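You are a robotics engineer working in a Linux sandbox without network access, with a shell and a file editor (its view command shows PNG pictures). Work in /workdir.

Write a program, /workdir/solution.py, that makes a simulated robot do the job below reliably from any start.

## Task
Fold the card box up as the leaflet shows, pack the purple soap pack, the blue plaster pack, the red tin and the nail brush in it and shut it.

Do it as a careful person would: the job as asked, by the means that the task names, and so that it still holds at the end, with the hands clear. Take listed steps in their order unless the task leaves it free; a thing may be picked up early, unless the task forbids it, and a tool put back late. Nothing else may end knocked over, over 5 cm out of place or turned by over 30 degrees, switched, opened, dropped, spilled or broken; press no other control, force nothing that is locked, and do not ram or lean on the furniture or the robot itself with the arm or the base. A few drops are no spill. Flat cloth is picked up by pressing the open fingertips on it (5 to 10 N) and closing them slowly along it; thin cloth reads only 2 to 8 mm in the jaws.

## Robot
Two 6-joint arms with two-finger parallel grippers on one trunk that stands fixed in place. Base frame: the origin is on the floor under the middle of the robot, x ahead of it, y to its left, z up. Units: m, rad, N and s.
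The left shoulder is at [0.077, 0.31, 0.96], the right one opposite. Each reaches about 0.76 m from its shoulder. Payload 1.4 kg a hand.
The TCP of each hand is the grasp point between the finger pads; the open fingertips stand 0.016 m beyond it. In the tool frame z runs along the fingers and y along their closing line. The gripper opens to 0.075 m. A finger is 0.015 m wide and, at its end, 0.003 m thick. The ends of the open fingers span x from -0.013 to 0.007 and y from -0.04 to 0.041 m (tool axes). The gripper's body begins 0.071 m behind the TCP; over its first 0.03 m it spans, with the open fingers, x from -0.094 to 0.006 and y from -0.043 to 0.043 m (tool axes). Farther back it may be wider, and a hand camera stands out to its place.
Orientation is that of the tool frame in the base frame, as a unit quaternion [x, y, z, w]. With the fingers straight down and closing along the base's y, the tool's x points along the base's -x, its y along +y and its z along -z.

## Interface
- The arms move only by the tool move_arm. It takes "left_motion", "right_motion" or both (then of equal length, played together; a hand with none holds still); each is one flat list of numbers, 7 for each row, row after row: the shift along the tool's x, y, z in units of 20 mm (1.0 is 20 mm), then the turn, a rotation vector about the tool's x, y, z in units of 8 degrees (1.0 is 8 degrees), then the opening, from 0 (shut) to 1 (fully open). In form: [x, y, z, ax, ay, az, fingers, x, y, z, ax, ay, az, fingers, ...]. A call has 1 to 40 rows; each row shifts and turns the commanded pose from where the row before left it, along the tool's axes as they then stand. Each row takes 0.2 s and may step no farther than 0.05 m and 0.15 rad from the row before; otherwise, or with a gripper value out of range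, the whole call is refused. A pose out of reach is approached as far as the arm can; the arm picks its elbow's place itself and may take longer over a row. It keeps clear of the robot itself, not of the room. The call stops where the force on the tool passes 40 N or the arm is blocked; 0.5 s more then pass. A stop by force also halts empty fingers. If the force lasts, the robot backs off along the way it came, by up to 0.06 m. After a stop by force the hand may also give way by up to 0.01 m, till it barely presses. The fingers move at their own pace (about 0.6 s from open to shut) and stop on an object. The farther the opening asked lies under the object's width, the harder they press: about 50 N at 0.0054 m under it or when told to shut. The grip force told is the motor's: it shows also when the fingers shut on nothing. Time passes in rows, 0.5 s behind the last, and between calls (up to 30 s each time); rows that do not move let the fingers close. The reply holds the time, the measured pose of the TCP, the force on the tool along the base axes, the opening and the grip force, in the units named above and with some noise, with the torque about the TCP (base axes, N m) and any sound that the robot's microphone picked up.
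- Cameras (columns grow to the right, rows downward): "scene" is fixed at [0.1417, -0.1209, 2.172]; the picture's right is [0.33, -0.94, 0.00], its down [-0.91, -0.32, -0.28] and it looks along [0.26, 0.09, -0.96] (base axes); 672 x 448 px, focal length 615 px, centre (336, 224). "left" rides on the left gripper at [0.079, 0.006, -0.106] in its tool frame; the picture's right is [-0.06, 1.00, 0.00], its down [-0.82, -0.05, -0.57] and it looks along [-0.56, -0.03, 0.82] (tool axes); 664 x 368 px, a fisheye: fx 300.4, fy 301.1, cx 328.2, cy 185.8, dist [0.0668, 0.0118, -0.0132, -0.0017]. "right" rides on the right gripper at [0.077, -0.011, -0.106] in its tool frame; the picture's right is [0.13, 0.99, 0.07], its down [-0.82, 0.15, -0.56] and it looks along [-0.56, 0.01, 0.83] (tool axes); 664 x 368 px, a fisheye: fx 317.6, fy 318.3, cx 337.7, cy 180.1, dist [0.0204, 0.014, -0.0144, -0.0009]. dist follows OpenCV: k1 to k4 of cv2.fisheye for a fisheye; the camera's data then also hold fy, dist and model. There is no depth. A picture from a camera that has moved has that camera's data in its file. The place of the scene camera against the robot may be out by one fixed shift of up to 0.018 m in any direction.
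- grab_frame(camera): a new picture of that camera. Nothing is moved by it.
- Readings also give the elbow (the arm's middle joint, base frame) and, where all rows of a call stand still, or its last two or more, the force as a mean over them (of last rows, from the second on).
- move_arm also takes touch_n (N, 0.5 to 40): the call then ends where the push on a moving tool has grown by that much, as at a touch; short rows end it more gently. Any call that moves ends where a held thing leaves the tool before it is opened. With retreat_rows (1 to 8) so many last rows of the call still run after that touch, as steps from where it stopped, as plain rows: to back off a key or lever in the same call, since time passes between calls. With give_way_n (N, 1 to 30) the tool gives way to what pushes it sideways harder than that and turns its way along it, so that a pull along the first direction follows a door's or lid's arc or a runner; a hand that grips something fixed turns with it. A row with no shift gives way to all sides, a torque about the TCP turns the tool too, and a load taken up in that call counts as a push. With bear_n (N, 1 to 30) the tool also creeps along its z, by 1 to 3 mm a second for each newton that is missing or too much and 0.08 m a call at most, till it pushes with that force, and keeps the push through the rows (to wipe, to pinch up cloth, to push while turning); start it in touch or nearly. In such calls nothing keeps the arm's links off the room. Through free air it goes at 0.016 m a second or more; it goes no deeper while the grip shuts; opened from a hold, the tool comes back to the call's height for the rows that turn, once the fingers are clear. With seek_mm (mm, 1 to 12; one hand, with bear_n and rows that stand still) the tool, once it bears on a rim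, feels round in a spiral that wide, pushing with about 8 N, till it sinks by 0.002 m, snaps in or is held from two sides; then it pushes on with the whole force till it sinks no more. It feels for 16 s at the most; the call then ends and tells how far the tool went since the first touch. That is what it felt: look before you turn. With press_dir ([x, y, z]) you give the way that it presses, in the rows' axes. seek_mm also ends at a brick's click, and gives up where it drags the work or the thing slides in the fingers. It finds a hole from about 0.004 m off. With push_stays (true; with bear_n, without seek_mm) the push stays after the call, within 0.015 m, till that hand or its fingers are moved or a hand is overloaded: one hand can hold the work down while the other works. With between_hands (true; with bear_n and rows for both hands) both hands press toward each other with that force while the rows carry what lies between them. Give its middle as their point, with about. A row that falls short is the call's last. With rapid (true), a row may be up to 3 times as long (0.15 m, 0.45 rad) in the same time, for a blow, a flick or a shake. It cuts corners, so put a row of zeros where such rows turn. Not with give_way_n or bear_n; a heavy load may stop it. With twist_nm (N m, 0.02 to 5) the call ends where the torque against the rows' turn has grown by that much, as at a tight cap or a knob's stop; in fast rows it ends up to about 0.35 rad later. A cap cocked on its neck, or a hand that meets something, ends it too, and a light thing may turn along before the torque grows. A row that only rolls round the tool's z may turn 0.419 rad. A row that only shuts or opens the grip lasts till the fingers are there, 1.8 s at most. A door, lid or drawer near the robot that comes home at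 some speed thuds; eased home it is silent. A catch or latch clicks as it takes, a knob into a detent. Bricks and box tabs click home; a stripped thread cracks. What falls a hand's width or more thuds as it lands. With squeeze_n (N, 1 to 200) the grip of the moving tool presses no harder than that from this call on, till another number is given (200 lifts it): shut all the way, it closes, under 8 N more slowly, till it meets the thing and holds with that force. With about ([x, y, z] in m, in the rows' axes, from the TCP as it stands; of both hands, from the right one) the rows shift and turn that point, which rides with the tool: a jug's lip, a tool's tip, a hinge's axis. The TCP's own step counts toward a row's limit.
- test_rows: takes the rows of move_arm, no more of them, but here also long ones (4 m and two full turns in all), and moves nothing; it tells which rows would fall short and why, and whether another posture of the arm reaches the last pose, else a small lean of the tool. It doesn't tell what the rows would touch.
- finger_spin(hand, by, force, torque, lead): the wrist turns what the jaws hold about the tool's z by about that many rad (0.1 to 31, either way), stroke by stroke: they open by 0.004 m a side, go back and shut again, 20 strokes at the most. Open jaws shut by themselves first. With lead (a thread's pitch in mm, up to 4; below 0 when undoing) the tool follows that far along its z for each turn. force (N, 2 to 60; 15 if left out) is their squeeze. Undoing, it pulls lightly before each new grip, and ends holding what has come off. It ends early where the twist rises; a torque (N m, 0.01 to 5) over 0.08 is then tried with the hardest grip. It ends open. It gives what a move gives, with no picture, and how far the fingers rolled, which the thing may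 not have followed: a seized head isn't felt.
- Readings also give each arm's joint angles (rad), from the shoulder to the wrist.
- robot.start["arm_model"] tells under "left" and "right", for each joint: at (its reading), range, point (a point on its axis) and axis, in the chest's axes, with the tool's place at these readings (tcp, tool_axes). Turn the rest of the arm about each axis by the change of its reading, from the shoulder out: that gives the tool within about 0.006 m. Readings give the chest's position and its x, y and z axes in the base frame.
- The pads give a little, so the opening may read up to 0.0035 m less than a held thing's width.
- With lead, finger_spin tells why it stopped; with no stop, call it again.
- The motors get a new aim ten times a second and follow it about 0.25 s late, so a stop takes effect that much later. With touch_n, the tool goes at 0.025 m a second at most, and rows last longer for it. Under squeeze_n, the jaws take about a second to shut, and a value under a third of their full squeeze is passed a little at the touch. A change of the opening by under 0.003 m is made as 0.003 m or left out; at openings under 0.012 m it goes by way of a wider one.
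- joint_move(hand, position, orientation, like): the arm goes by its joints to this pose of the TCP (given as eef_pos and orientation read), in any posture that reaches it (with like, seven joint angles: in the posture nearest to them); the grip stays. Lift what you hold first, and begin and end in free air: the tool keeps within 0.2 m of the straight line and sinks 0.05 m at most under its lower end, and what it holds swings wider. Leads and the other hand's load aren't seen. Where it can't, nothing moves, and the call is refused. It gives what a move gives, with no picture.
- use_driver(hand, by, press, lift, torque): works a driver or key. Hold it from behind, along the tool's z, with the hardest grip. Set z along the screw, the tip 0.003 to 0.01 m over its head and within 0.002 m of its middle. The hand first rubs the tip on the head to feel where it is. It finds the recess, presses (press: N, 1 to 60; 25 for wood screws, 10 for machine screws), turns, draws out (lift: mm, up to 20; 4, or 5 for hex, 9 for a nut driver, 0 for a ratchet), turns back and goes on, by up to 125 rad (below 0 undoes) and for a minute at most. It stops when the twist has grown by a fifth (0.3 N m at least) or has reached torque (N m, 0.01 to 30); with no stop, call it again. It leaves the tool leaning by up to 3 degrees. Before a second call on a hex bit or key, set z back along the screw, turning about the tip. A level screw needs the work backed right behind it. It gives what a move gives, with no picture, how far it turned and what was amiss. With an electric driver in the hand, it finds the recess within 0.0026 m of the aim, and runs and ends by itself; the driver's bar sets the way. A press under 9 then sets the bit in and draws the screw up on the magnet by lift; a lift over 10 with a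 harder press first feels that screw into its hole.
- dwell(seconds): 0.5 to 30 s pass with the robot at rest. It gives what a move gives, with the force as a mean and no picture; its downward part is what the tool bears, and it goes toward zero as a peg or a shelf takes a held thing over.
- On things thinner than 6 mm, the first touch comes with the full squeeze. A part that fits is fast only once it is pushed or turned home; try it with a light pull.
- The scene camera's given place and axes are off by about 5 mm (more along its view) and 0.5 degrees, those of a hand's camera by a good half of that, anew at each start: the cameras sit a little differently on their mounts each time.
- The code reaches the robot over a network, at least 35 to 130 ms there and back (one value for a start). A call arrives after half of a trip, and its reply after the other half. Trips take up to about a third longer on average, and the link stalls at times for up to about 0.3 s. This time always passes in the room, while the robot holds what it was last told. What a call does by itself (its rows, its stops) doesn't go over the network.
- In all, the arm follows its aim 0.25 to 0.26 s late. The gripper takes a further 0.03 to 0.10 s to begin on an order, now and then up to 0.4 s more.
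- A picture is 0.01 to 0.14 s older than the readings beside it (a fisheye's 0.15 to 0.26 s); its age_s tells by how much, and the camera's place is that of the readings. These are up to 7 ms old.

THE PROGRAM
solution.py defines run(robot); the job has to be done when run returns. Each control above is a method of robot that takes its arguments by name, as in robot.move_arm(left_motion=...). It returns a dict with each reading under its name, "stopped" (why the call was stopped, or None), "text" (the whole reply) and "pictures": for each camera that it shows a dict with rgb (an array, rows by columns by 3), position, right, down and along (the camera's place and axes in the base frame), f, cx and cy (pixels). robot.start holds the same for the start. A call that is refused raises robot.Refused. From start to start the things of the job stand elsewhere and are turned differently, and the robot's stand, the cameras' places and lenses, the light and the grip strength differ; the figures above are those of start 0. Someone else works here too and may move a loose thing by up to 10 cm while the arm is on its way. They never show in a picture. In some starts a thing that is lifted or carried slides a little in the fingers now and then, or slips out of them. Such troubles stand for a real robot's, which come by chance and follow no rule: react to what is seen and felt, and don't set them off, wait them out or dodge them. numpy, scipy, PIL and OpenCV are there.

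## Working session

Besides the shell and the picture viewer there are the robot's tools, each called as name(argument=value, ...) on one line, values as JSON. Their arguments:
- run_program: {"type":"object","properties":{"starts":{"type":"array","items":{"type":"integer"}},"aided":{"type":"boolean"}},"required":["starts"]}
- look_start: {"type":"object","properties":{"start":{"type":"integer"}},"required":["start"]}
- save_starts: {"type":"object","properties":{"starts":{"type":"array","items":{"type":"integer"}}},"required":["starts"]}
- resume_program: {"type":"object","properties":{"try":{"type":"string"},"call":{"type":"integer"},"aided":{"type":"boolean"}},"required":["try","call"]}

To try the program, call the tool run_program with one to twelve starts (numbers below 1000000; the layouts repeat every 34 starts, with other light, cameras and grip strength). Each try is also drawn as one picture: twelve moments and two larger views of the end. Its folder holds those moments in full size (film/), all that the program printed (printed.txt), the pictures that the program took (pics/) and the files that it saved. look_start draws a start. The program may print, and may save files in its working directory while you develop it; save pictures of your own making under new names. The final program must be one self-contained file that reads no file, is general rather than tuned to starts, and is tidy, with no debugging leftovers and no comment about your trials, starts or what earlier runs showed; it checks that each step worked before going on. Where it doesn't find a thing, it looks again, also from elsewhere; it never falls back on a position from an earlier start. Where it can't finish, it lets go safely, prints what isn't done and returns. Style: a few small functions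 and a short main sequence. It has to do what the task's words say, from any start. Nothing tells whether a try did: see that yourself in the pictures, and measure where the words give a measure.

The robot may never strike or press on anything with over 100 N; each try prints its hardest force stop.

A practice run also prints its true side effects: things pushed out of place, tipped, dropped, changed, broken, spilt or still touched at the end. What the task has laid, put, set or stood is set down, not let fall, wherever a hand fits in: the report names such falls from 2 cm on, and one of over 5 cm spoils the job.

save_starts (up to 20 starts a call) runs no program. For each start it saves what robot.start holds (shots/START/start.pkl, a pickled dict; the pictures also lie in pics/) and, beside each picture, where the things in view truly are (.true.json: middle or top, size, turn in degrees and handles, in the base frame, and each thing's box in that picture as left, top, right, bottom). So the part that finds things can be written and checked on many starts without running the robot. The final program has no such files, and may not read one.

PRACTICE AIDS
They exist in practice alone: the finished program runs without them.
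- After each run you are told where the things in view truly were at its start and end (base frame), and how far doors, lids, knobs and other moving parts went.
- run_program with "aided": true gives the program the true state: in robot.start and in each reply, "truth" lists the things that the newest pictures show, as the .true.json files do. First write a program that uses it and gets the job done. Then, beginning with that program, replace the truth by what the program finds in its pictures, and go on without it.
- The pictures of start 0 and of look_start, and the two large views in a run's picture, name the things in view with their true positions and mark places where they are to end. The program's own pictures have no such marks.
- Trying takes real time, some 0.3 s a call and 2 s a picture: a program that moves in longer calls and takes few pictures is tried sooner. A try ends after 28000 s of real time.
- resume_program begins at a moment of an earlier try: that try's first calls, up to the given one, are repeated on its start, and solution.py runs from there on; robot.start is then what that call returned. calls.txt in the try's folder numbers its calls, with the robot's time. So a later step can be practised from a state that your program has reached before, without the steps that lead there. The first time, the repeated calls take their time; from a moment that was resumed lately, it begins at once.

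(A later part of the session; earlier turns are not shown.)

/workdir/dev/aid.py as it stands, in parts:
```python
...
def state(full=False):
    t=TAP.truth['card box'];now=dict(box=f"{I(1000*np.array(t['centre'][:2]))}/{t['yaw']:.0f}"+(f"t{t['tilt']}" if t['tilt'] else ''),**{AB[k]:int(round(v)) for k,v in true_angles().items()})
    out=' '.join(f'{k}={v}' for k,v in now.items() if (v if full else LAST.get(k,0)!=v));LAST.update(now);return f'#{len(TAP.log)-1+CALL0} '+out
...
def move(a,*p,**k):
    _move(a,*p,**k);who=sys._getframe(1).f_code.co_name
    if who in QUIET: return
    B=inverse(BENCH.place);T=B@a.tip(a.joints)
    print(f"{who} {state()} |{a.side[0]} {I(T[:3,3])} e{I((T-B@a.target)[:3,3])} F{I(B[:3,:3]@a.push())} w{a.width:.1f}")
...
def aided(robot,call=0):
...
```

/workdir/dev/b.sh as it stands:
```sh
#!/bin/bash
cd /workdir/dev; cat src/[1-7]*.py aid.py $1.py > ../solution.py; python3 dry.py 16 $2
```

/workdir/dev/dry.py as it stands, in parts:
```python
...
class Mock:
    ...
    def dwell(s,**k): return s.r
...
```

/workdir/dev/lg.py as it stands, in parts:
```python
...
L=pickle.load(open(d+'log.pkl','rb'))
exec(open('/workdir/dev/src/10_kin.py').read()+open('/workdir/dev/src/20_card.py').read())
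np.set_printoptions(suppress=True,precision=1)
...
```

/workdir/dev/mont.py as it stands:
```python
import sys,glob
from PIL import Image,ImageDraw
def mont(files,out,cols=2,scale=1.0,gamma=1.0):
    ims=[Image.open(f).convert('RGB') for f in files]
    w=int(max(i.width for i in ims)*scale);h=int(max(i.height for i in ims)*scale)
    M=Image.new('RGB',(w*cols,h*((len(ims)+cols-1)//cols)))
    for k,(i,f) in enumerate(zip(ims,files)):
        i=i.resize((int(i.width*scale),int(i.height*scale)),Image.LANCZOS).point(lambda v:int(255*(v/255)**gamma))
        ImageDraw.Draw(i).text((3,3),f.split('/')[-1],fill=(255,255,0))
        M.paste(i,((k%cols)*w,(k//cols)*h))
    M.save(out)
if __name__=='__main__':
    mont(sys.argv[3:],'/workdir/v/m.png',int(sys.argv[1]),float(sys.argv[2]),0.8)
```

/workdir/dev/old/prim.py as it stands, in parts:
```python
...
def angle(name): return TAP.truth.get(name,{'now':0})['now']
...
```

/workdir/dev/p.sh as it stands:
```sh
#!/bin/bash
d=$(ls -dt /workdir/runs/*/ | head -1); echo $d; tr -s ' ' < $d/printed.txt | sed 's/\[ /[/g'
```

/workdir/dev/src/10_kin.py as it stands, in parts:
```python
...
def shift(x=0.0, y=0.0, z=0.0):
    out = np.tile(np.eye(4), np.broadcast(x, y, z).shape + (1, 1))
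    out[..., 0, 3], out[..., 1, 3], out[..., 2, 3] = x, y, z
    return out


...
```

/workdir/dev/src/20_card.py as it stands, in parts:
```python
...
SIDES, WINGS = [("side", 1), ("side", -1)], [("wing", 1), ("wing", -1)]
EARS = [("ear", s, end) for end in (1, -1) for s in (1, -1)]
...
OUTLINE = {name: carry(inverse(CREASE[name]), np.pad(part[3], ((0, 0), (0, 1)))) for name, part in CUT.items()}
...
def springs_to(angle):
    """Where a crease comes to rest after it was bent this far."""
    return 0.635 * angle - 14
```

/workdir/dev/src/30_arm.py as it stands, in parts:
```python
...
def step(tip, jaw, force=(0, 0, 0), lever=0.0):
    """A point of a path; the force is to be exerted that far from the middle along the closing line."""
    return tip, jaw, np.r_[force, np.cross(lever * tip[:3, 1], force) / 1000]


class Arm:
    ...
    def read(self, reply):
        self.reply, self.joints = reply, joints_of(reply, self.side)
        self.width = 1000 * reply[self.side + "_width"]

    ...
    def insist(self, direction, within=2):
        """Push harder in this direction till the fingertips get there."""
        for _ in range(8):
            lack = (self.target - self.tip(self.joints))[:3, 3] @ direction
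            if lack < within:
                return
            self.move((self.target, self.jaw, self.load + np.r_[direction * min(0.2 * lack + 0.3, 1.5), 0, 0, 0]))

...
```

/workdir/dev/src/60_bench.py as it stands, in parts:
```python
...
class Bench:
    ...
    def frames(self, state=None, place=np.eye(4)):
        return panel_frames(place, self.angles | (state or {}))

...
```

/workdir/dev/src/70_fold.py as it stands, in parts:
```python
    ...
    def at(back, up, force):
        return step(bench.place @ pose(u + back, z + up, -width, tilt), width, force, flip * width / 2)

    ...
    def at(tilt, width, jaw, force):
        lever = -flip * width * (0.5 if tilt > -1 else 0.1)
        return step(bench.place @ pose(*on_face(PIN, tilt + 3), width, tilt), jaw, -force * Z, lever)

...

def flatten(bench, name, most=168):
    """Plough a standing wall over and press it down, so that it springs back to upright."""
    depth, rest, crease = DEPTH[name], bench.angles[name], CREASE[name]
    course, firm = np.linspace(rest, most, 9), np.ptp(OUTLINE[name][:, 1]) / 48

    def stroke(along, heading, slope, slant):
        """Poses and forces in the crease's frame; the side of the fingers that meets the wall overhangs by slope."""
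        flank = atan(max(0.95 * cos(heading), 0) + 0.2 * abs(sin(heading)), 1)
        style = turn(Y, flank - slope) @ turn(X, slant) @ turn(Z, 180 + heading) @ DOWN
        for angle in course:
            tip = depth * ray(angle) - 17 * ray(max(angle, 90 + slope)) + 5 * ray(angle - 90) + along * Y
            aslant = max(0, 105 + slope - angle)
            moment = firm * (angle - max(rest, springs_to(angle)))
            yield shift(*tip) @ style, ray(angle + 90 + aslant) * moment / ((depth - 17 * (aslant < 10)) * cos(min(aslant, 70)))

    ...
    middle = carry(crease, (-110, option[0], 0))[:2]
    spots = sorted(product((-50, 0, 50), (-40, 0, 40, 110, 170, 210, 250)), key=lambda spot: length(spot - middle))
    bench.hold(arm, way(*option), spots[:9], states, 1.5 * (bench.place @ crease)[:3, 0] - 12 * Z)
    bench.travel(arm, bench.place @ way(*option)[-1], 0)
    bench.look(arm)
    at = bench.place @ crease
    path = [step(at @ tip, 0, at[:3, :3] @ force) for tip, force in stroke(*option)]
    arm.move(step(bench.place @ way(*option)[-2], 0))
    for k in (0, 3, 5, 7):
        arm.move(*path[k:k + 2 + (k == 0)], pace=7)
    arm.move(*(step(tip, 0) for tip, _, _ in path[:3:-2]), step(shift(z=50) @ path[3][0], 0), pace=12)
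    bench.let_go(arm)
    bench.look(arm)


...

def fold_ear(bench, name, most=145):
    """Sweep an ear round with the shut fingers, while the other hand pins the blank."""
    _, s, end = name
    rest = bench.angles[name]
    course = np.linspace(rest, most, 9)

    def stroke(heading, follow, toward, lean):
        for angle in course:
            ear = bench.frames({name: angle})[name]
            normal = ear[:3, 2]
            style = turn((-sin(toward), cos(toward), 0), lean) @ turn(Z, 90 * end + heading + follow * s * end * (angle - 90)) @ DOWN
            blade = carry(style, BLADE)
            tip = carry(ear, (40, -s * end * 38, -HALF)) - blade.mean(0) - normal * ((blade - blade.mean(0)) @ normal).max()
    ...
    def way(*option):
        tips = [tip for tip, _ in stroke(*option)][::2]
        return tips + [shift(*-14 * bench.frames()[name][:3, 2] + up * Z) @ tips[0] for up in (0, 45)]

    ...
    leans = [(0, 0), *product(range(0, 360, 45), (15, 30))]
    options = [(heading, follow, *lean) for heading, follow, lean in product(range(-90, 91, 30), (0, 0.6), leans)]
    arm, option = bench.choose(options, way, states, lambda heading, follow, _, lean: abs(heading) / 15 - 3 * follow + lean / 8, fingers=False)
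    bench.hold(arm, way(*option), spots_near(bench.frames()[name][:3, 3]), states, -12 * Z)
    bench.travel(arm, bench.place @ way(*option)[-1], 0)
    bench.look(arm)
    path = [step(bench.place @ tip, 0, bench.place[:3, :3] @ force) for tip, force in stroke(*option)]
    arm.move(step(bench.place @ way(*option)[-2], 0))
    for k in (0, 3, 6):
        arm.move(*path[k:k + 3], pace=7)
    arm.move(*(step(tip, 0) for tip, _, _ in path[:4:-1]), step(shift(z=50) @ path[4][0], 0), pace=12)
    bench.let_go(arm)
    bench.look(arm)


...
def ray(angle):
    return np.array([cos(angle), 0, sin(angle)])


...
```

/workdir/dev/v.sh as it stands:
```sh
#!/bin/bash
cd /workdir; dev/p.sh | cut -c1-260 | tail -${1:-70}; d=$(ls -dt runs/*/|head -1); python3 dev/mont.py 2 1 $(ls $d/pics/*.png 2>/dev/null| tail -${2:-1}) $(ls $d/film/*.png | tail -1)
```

```bash
cd /workdir; python3 - <<'E'
import pickle,glob
for d in sorted(glob.glob('runs/0[23]*/log.pkl')):
    L=pickle.load(open(d,'rb'));o=[]
    for l in L:
        T={t['name'][9:]:t.get('now') for t in l['r'].get('truth',[])}
        for s in('left','right'):
          if (T.get(s+' side') or 0)>128: print(d[5:8],s,T[s+' side'],T.get(s+' front ear'),T.get(s+' back ear'),T.get('front wall'),T.get('back wall'),l['r']['right_wrist_force'])
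E
cat runs/031_start16/calls.txt | sed -n 24,45p | tr '\n' ';'
```

```text
031 right 136.2 -3.0 -3.0 0.0 0.0 [6.5, -1.4, 4.2]
031 right 140.5 -11.3 -11.3 0.0 0.0 [3.2, -1.9, 12.2]
035 left 130.9 0.0 0.0 0.0 0.0 [-0.9, -2.6, 17.8]
24 68.2 s move_arm;25 70.9 s move_arm;26 71.7 s joint_move;27 72.5 s joint_move;28 78.4 s move_arm;29 87.4 s move_arm;30 90.8 s move_arm;31 92.2 s move_arm;32 93.7 s move_arm;33 102.5 s move_arm;34 104.0 s move_arm;35 105.2 s move_arm;36 107.2 s move_arm;37 108.8 s move_arm;38 110.4 s move_arm;39 111.9 s move_arm;40 114.7 s move_arm;41 117.1 s move_arm;42 118.1 s move_arm;43 118.8 s joint_move;
```

```bash
cd /workdir/dev; python3 - <<'E'
s=open('src/70_fold.py').read()
s=s.replace("""        arm.move(*path[k:k + 2 + (k == 0)], pace=7)
""","""        arm.move(*path[k:k + 2 + (k == 0)], pace=7)
    arm.insist(at[:3, :3] @ ray(most + 80))
""")
open('src/70_fold.py','w').write(s)
E
cat > e1.py <<'E'
TRY=('030',25)
DRY={SIDES[0]:74}
def main(robot):
    b=aided(robot,TRY[1])
    flatten(b,SIDES[0],162);print('==',state(True))
E
./b.sh e1 v
```

```text
CHOSE flatten right (-25, -40, 40, 0)
CHOSE hold left (0, 35, 25, -70)
dry ok 0
```

resume_program(try="030_start16", call=25, aided=true)

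```text
start 16: the program ran to its end; ended at 146 s after 28 calls; force stops 0; side effects: none; picture: runs/049_start16/film.png
truly, at the start (base frame, m): card box middle [0.412, -0.129, 0.742], turned 1.0 degrees; purple soap pack middle [0.484, 0.269, 0.752], turned 66.0 degrees; card box inside top [0.412, -0.127, 0.744], turned 1.0 degrees; blue plaster pack middle [0.373, -0.433, 0.75], turned -16.0 degrees; red tin middle [0.596, 0.329, 0.75], turned -70.0 degrees; nail brush middle [0.553, -0.408, 0.752], turned 9.0 degrees; card box lid flap middle [0.408, 0.178, 0.742], turned to 0.0 degrees (shut 90.0, open 0.0); card box inner wall middle [0.414, -0.294, 0.742], turned to -0.0 degrees (shut 90.0, open 0.0); card box left front ear middle [0.291, -0.238, 0.742], turned to -0.0 degrees (shut 90.0, open 0.0); card box wall top middle [0.414, -0.265, 0.742], turned to -0.0 degrees (shut 90.0, open 0.0); card box left lid wing middle [0.297, 0.082, 0.742], turned to 0.0 degrees (shut 90.0, open 0.0); card box front wall middle [0.413, -0.236, 0.742], turned to -0.0 degrees (shut 90.0, open 0.0); card box lid middle [0.409, 0.08, 0.742], turned to 0.0 degrees (shut 90.0, open 0.0)
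truly, at the end (base frame, m): card box middle [0.412, -0.075, 0.743], turned -12.0 degrees; purple soap pack middle [0.489, 0.284, 0.752], turned 80.0 degrees; card box inside top [0.413, -0.073, 0.744], turned -12.0 degrees; blue plaster pack middle [0.373, -0.433, 0.75], turned -16.0 degrees; red tin middle [0.596, 0.329, 0.75], turned -70.0 degrees; nail brush middle [0.553, -0.408, 0.752], turned 9.0 degrees; card box inner wall middle [0.379, -0.236, 0.743], turned to -0.0 degrees (shut 90.0, open 0.0)
truly, parts that move: card box lid flap turns from 90 (shut) to 0 (open) degrees: 0 at the start, 0 to 0 on the way, 0 at the end; card box inner wall turns from 90 (shut) to 0 (open) degrees: -0 at the start, -0 to -0 on the way, -0 at the end; card box left front ear turns from 90 (shut) to 0 (open) degrees: -0 at the start, -0 to -0 on the way, 0 at the end; card box wall top turns from 90 (shut) to 0 (open) degrees: -0 at the start, -0 to -0 on the way, 0 at the end; card box left lid wing turns from 90 (shut) to 0 (open) degrees: 0 at the start, 0 to 0.1 on the way, 0.1 at the end; card box front wall turns from 90 (shut) to 0 (open) degrees: -0 at the start, -0 to -0 on the way, -0 at the end; card box lid turns from 90 (shut) to 0 (open) degrees: 0 at the start, 0 to 0 on the way, -0 at the end; card box right side turns from 90 (shut) to 0 (open) degrees: 74 at the start, 73.9 to 147 on the way, 85.8 at the end
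```

```bash
cd /workdir; dev/v.sh 60 1
```

```text
/workdir/runs/049_start16/
CHOSE flatten right (-25, -40, 40, 0)
CHOSE hold left (0, 35, 25, -70)
flatten #35 box=412,-75/-12 rs=74 rbe=-1 rfe=-1 |r 136,-27,32 e-2,-2,-3 F0,0,1 w0.0
flatten #36 rs=99 |r 104,-28,34 e-3,-3,-4 F-1,1,0 w0.0
flatten #37 rs=122 |r 85,-28,29 e-3,-3,-6 F-2,1,-1 w0.0
flatten #38 rs=136 rbe=-2 rfe=-2 |r 76,-30,23 e2,-5,-3 F-5,1,0 w0.0
flatten #39 rs=138 rbe=-6 rfe=-6 |r 75,-29,22 e10,-4,7 F-3,2,-4 w0.0
insist #40 rs=140 rbe=-10 rfe=-10 |r 74,-30,20 e8,-5,5 F-4,2,-4 w0.0
insist #41 rbe=-11 rfe=-11 |r 73,-30,20 e8,-5,5 F-5,1,-6 w0.0
insist #42 rs=142 rbe=-15 rfe=-15 |r 72,-30,19 e7,-5,4 F-6,1,-7 w0.0
insist #43 rbe=-17 rfe=-17 |r 72,-30,19 e6,-5,4 F-6,1,-8 w0.0
insist #44 rs=143 rbe=-19 rfe=-19 |r 71,-31,18 e6,-6,3 F-7,1,-9 w0.0
insist #45 rs=144 rbe=-21 rfe=-22 |r 71,-31,18 e6,-6,3 F-8,1,-10 w0.0
insist #46 rs=146 rbe=-25 rfe=-25 |r 69,-31,17 e4,-6,2 F-8,1,-12 w0.0
insist #47 rs=147 rbe=-28 rfe=-28 |r 69,-32,16 e3,-7,1 F-9,1,-12 w0.0
flatten #48 rs=86 rbe=-11 rfe=-11 |r 95,-25,85 e-2,0,-2 F0,0,-1 w0.0
== #53 box=412,-75/-12 rs=86 rbe=-11 rfe=-11
END #53 box=412,-75/-12 rs=86 rbe=-11 rfe=-11
 
```

```bash
cd /workdir/dev
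python3 - <<'E'
s=open('src/70_fold.py').read()
s=s.replace("def flatten(bench, name, most=168):","def flatten(bench, name, most=168, press=0, dwell=0):")
s=s.replace("course, firm = np.linspace(rest, most, 9), np.ptp(OUTLINE[name][:, 1]) / 48","course = np.linspace(rest, most, 9)")
s=s.replace("moment = firm * (angle - max(rest, springs_to(angle)))","moment = strain(name, angle, rest)")
s=s.replace("""    for k in (0, 3, 5, 7):
        arm.move(*path[k:k + 2 + (k == 0)], pace=7)
    arm.insist(at[:3, :3] @ ray(most + 80))
    arm.move(*(step(tip, 0) for tip, _, _ in path[:3:-2]), step(shift(z=50) @ path[3][0], 0), pace=12)
""","""    arm.move(*path, pace=7)
    if press:
        arm.move(*(step(arm.target, 0, at[:3, :3] @ ray(248) * press * share) for share in (0.4, 0.6, 0.8, 1)))
    for _ in range(dwell):
        bench.robot.dwell(seconds=30)
    back = [tip for (tip, _, _), angle in zip(path, course) if angle > 65][::-1]
    arm.move(*(step(tip, 0) for tip in back), step(shift(*10 * at[:3, 0] + 50 * Z) @ back[-1], 0), pace=12)
""")
s=s.replace("def fold_ear(bench, name, most=145)","def fold_ear(bench, name, most=140)")
s=s.replace("return tips + [shift(*-14 * bench.frames()[name][:3, 2] + up * Z)","return tips + [shift(*-14 * bench.frames()[name][:3, 2] * (1, 1, 0) + up * Z)")
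s=s.replace("""    for k in (0, 3, 6):
        arm.move(*path[k:k + 3], pace=7)
""","""    arm.move(*path, pace=7)
""")
open('src/70_fold.py','w').write(s)
s=open('src/20_card.py').read()
s+='''

def strain(name, angle, rest):
    """The moment (N mm) that holds a crease at this angle."""
    return 0.72 * np.ptp(OUTLINE[name][:, 1]) * np.clip((angle - rest) / (0.5 * rest + 18), -1, 1)
'''
open('src/20_card.py','w').write(s)
E
cat > e1.py <<'E'
TRY=('035',63)
DRY={SIDES[0]:73,SIDES[1]:69}
def main(robot):
    b=aided(robot,TRY[1])
    flatten(b,SIDES[0],146,17);print('==',state(True))
    flatten(b,SIDES[1],146,17,3);print('==',state(True))
    for e in EARS[::-1]: fold_ear(b,e)
    for e in SIDES: flatten(b,e,96);print('==',state(True))
E
./b.sh e1 v
```

```text
CHOSE flatten right (-25, -80, 40, 0)
CHOSE hold left (2, 35, 25, 35)
CHOSE flatten left (-25, 0, 40, 0)
CHOSE hold right (5, 20, 25, -35)
CHOSE fold_ear left (0, 0.6, 90, 15)
CHOSE hold right (3, 35, 25, -35)
CHOSE fold_ear right (0, 0, 270, 15)
CHOSE hold left (2, 35, -25, 35)
CHOSE fold_ear right (0, 0.6, 0, 0)
CHOSE hold left (13, 5, -25, 0)
CHOSE fold_ear left (0, 0, 135, 30)
CHOSE hold right (2, 20, 25, 0)
CHOSE flatten right (-25, -80, 40, 0)
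CHOSE hold left (0, 35, 0, -70)
CHOSE flatten left (-25, 0, 40, 0)
CHOSE hold right (3, 35, 25, -35)
dry ok 6
```

resume_program(try="035_start16", call=63, aided=true)

```text
start 16: the program ran to its end; ended at 620 s after 93 calls; force stops 0; side effects: none; picture: runs/050_start16/film.png
truly, at the start (base frame, m): card box middle [0.412, -0.129, 0.742], turned 1.0 degrees; purple soap pack middle [0.484, 0.269, 0.752], turned 66.0 degrees; card box inside top [0.412, -0.127, 0.744], turned 1.0 degrees; blue plaster pack middle [0.373, -0.433, 0.75], turned -16.0 degrees; red tin middle [0.596, 0.329, 0.75], turned -70.0 degrees; nail brush middle [0.553, -0.408, 0.752], turned 9.0 degrees; card box lid flap middle [0.408, 0.178, 0.742], turned to 0.0 degrees (shut 90.0, open 0.0); card box inner wall middle [0.414, -0.294, 0.742], turned to -0.0 degrees (shut 90.0, open 0.0); card box left front ear middle [0.291, -0.238, 0.742], turned to -0.0 degrees (shut 90.0, open 0.0); card box wall top middle [0.414, -0.265, 0.742], turned to -0.0 degrees (shut 90.0, open 0.0); card box left lid wing middle [0.297, 0.082, 0.742], turned to 0.0 degrees (shut 90.0, open 0.0); card box front wall middle [0.413, -0.236, 0.742], turned to -0.0 degrees (shut 90.0, open 0.0); card box lid middle [0.409, 0.08, 0.742], turned to 0.0 degrees (shut 90.0, open 0.0)
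truly, at the end (base frame, m): card box middle [0.454, -0.082, 0.743], turned -12.0 degrees; purple soap pack middle [0.489, 0.285, 0.752], turned 79.0 degrees; card box inside top [0.455, -0.081, 0.744], turned -12.0 degrees; blue plaster pack middle [0.373, -0.433, 0.75], turned -16.0 degrees; red tin middle [0.596, 0.329, 0.75], turned -70.0 degrees; nail brush middle [0.553, -0.408, 0.752], turned 9.0 degrees; card box inner wall middle [0.419, -0.243, 0.743], turned to 0.1 degrees (shut 90.0, open 0.0)
truly, parts that move: card box lid flap turns from 90 (shut) to 0 (open) degrees: 0 at the start, 0 to 0 on the way, 0 at the end; card box inner wall turns from 90 (shut) to 0 (open) degrees: -0 at the start, -0 to 0.1 on the way, 0.1 at the end; card box left front ear turns from 90 (shut) to 0 (open) degrees: -0 at the start, -3 to 153.3 on the way, 78.7 at the end; card box wall top turns from 90 (shut) to 0 (open) degrees: -0 at the start, -0.1 to -0 on the way, -0.1 at the end; card box left lid wing turns from 90 (shut) to 0 (open) degrees: 0 at the start, 0 to 0.1 on the way, 0.1 at the end; card box front wall turns from 90 (shut) to 0 (open) degrees: -0 at the start, -0 to 0.2 on the way, 0 at the end; card box lid turns from 90 (shut) to 0 (open) degrees: 0 at the start, 0 to 0.5 on the way, 0 at the end; card box left side turns from 90 (shut) to 0 (open) degrees: 69.3 at the start, 69.3 to 136 on the way, 81.3 at the end
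```

```bash
cd /workdir; dev/v.sh 60 1
```

```text
/workdir/runs/050_start16/
CHOSE flatten right (-25, -80, 40, 0)
CHOSE hold left (2, 35, 25, 35)
flatten #70 box=448,-82/-11 rs=73 rbe=-1 rfe=-1 ls=69 |r 136,-26,29 e-4,-1,-5 F0,0,0 w0.0
flatten #71 rs=132 |r 79,-29,24 e8,-4,0 F-4,1,0 w0.0
flatten #72 rs=140 rbe=-9 rfe=-9 |r 72,-30,19 e1,-5,-5 F-8,1,-12 w0.0
flatten #73 rs=78 rbe=-1 rfe=-1 |r 135,-24,81 e-3,1,-4 F0,0,-1 w0.0
== #76 box=448,-82/-11 rs=78 rbe=-1 rfe=-1 ls=69
CHOSE flatten left (-25, 0, 40, 0)
CHOSE hold right (5, 20, 25, -35)
flatten #81 box=448,-81/-11 |l -146,28,30 e-3,3,-3 F0,0,1 w0.0
flatten #82 ls=129 |l -88,27,19 e-17,2,-4 F4,0,0 w0.0
flatten #83 ls=134 |l -99,35,3 e-28,10,-20 F8,0,-11 w0.0
flatten #87 box=451,-82/-12 ls=81 lbe=-1 lfe=-1 |l -140,26,82 e0,1,-1 F0,0,0 w0.0
== #90 box=451,-82/-12 rs=78 rbe=-1 rfe=-1 ls=81 lbe=-1 lfe=-1
CHOSE fold_ear left (0, 0.6, 135, 15)
CHOSE hold right (7, 5, 25, 0)
fold_ear #96 |l -129,-113,19 e-4,4,-7 F0,0,0 w0.0
fold_ear #97 ls=71 lfe=153 |l -75,-49,27 e-9,6,-5 F0,0,0 w0.0
fold_ear #98 ls=70 lfe=79 |l -67,-103,80 e0,0,-2 F0,0,1 w0.0
CHOSE fold_ear right (0, 0, 270, 15)
CHOSE hold left (2, 35, -25, 35)
fold_ear #107 |r 124,-112,21 e-5,-1,-5 F0,0,2 w0.0
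fold_ear #108 rs=71 rfe=138 |r 75,-49,36 e4,-1,0 F0,1,0 w0.0
fold_ear #109 rfe=71 |r 71,-98,83 e-2,1,-2 F0,-1,2 w0.0
CHOSE fold_ear right (0, 0.6, 0, 0)
CHOSE hold left (13, 5, -25, 0)
fold_ear #118 |r -136,112,17 e-1,-3,-4 F0,0,2 w0.0
fold_ear #119 bw=-1 ls=72 lbe=152 |r -84,51,34 e-7,-2,-4 F0,-1,-1 w0.0
fold_ear #120 ls=71 lbe=78 |r -80,98,78 e-3,-3,-9 F0,1,5 w0.0
CHOSE fold_ear left (0, 0, 135, 30)
CHOSE hold right (2, 20, 25, 0)
fold_ear #129 bw=0 |l 138,106,22 e-1,-4,-2 F0,1,1 w0.0
fold_ear #130 rs=68 rbe=140 |l 79,48,42 e2,-1,1 F1,-1,0 w0.0
fold_ear #131 rbe=72 |l 80,97,84 e-1,0,-5 F-1,0,1 w0.0
CHOSE flatten right (-25, -80, 40, 0)
CHOSE hold left (1, 35, 0, -70)
flatten #140 box=453,-83/-12 |r 138,-28,27 e-5,-3,-5 F0,0,1 w0.0
flatten #141 rs=92 |r 112,-28,35 e4,-3,-4 F-3,0,3 w0.0
flatten #142 rs=77 |r 137,-25,71 e-5,0,-11 F0,-1,1 w0.0
== #146 box=454,-83/-12 rs=77 rbe=72 rfe=71 ls=71 lbe=78 lfe=79
CHOSE flatten left (-25, 0, 40, 0)
CHOSE hold right (5, 35, 25, 0)
flatten #151 box=454,-82/-12 |l -145,28,29 e-4,3,-5 F0,0,3 w0.0
flatten #152 ls=92 |l -114,25,35 e-7,0,-4 F2,1,2 w0.0
flatten #153 ls=81 |l -139,27,81 e0,2,-3 F0,0,1 w0.0
== #156 box=454,-82/-12 rs=77 rbe=72 rfe=71 ls=81 lbe=78 lfe=79
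END #156 box=454,-82/-12 rs=77 rbe=72 rfe=71 ls=81 lbe=78 lfe=79
 
```

```bash
cd /workdir; ls; ls dev dev/src
```

```text
dev
pics
runs
shots
solution.py
start0
v
dev:
aid.py
b.sh
cal0.py
cal1.py
cal16.py
cal2.py
cam0.py
dry.py
e1.py
e2.py
fit0.py
lay.py
lg.py
mont.py
old
p.sh
self2.py
self3.py
src
v.sh

dev/src:
10_kin.py
20_card.py
30_arm.py
60_bench.py
70_fold.py
```

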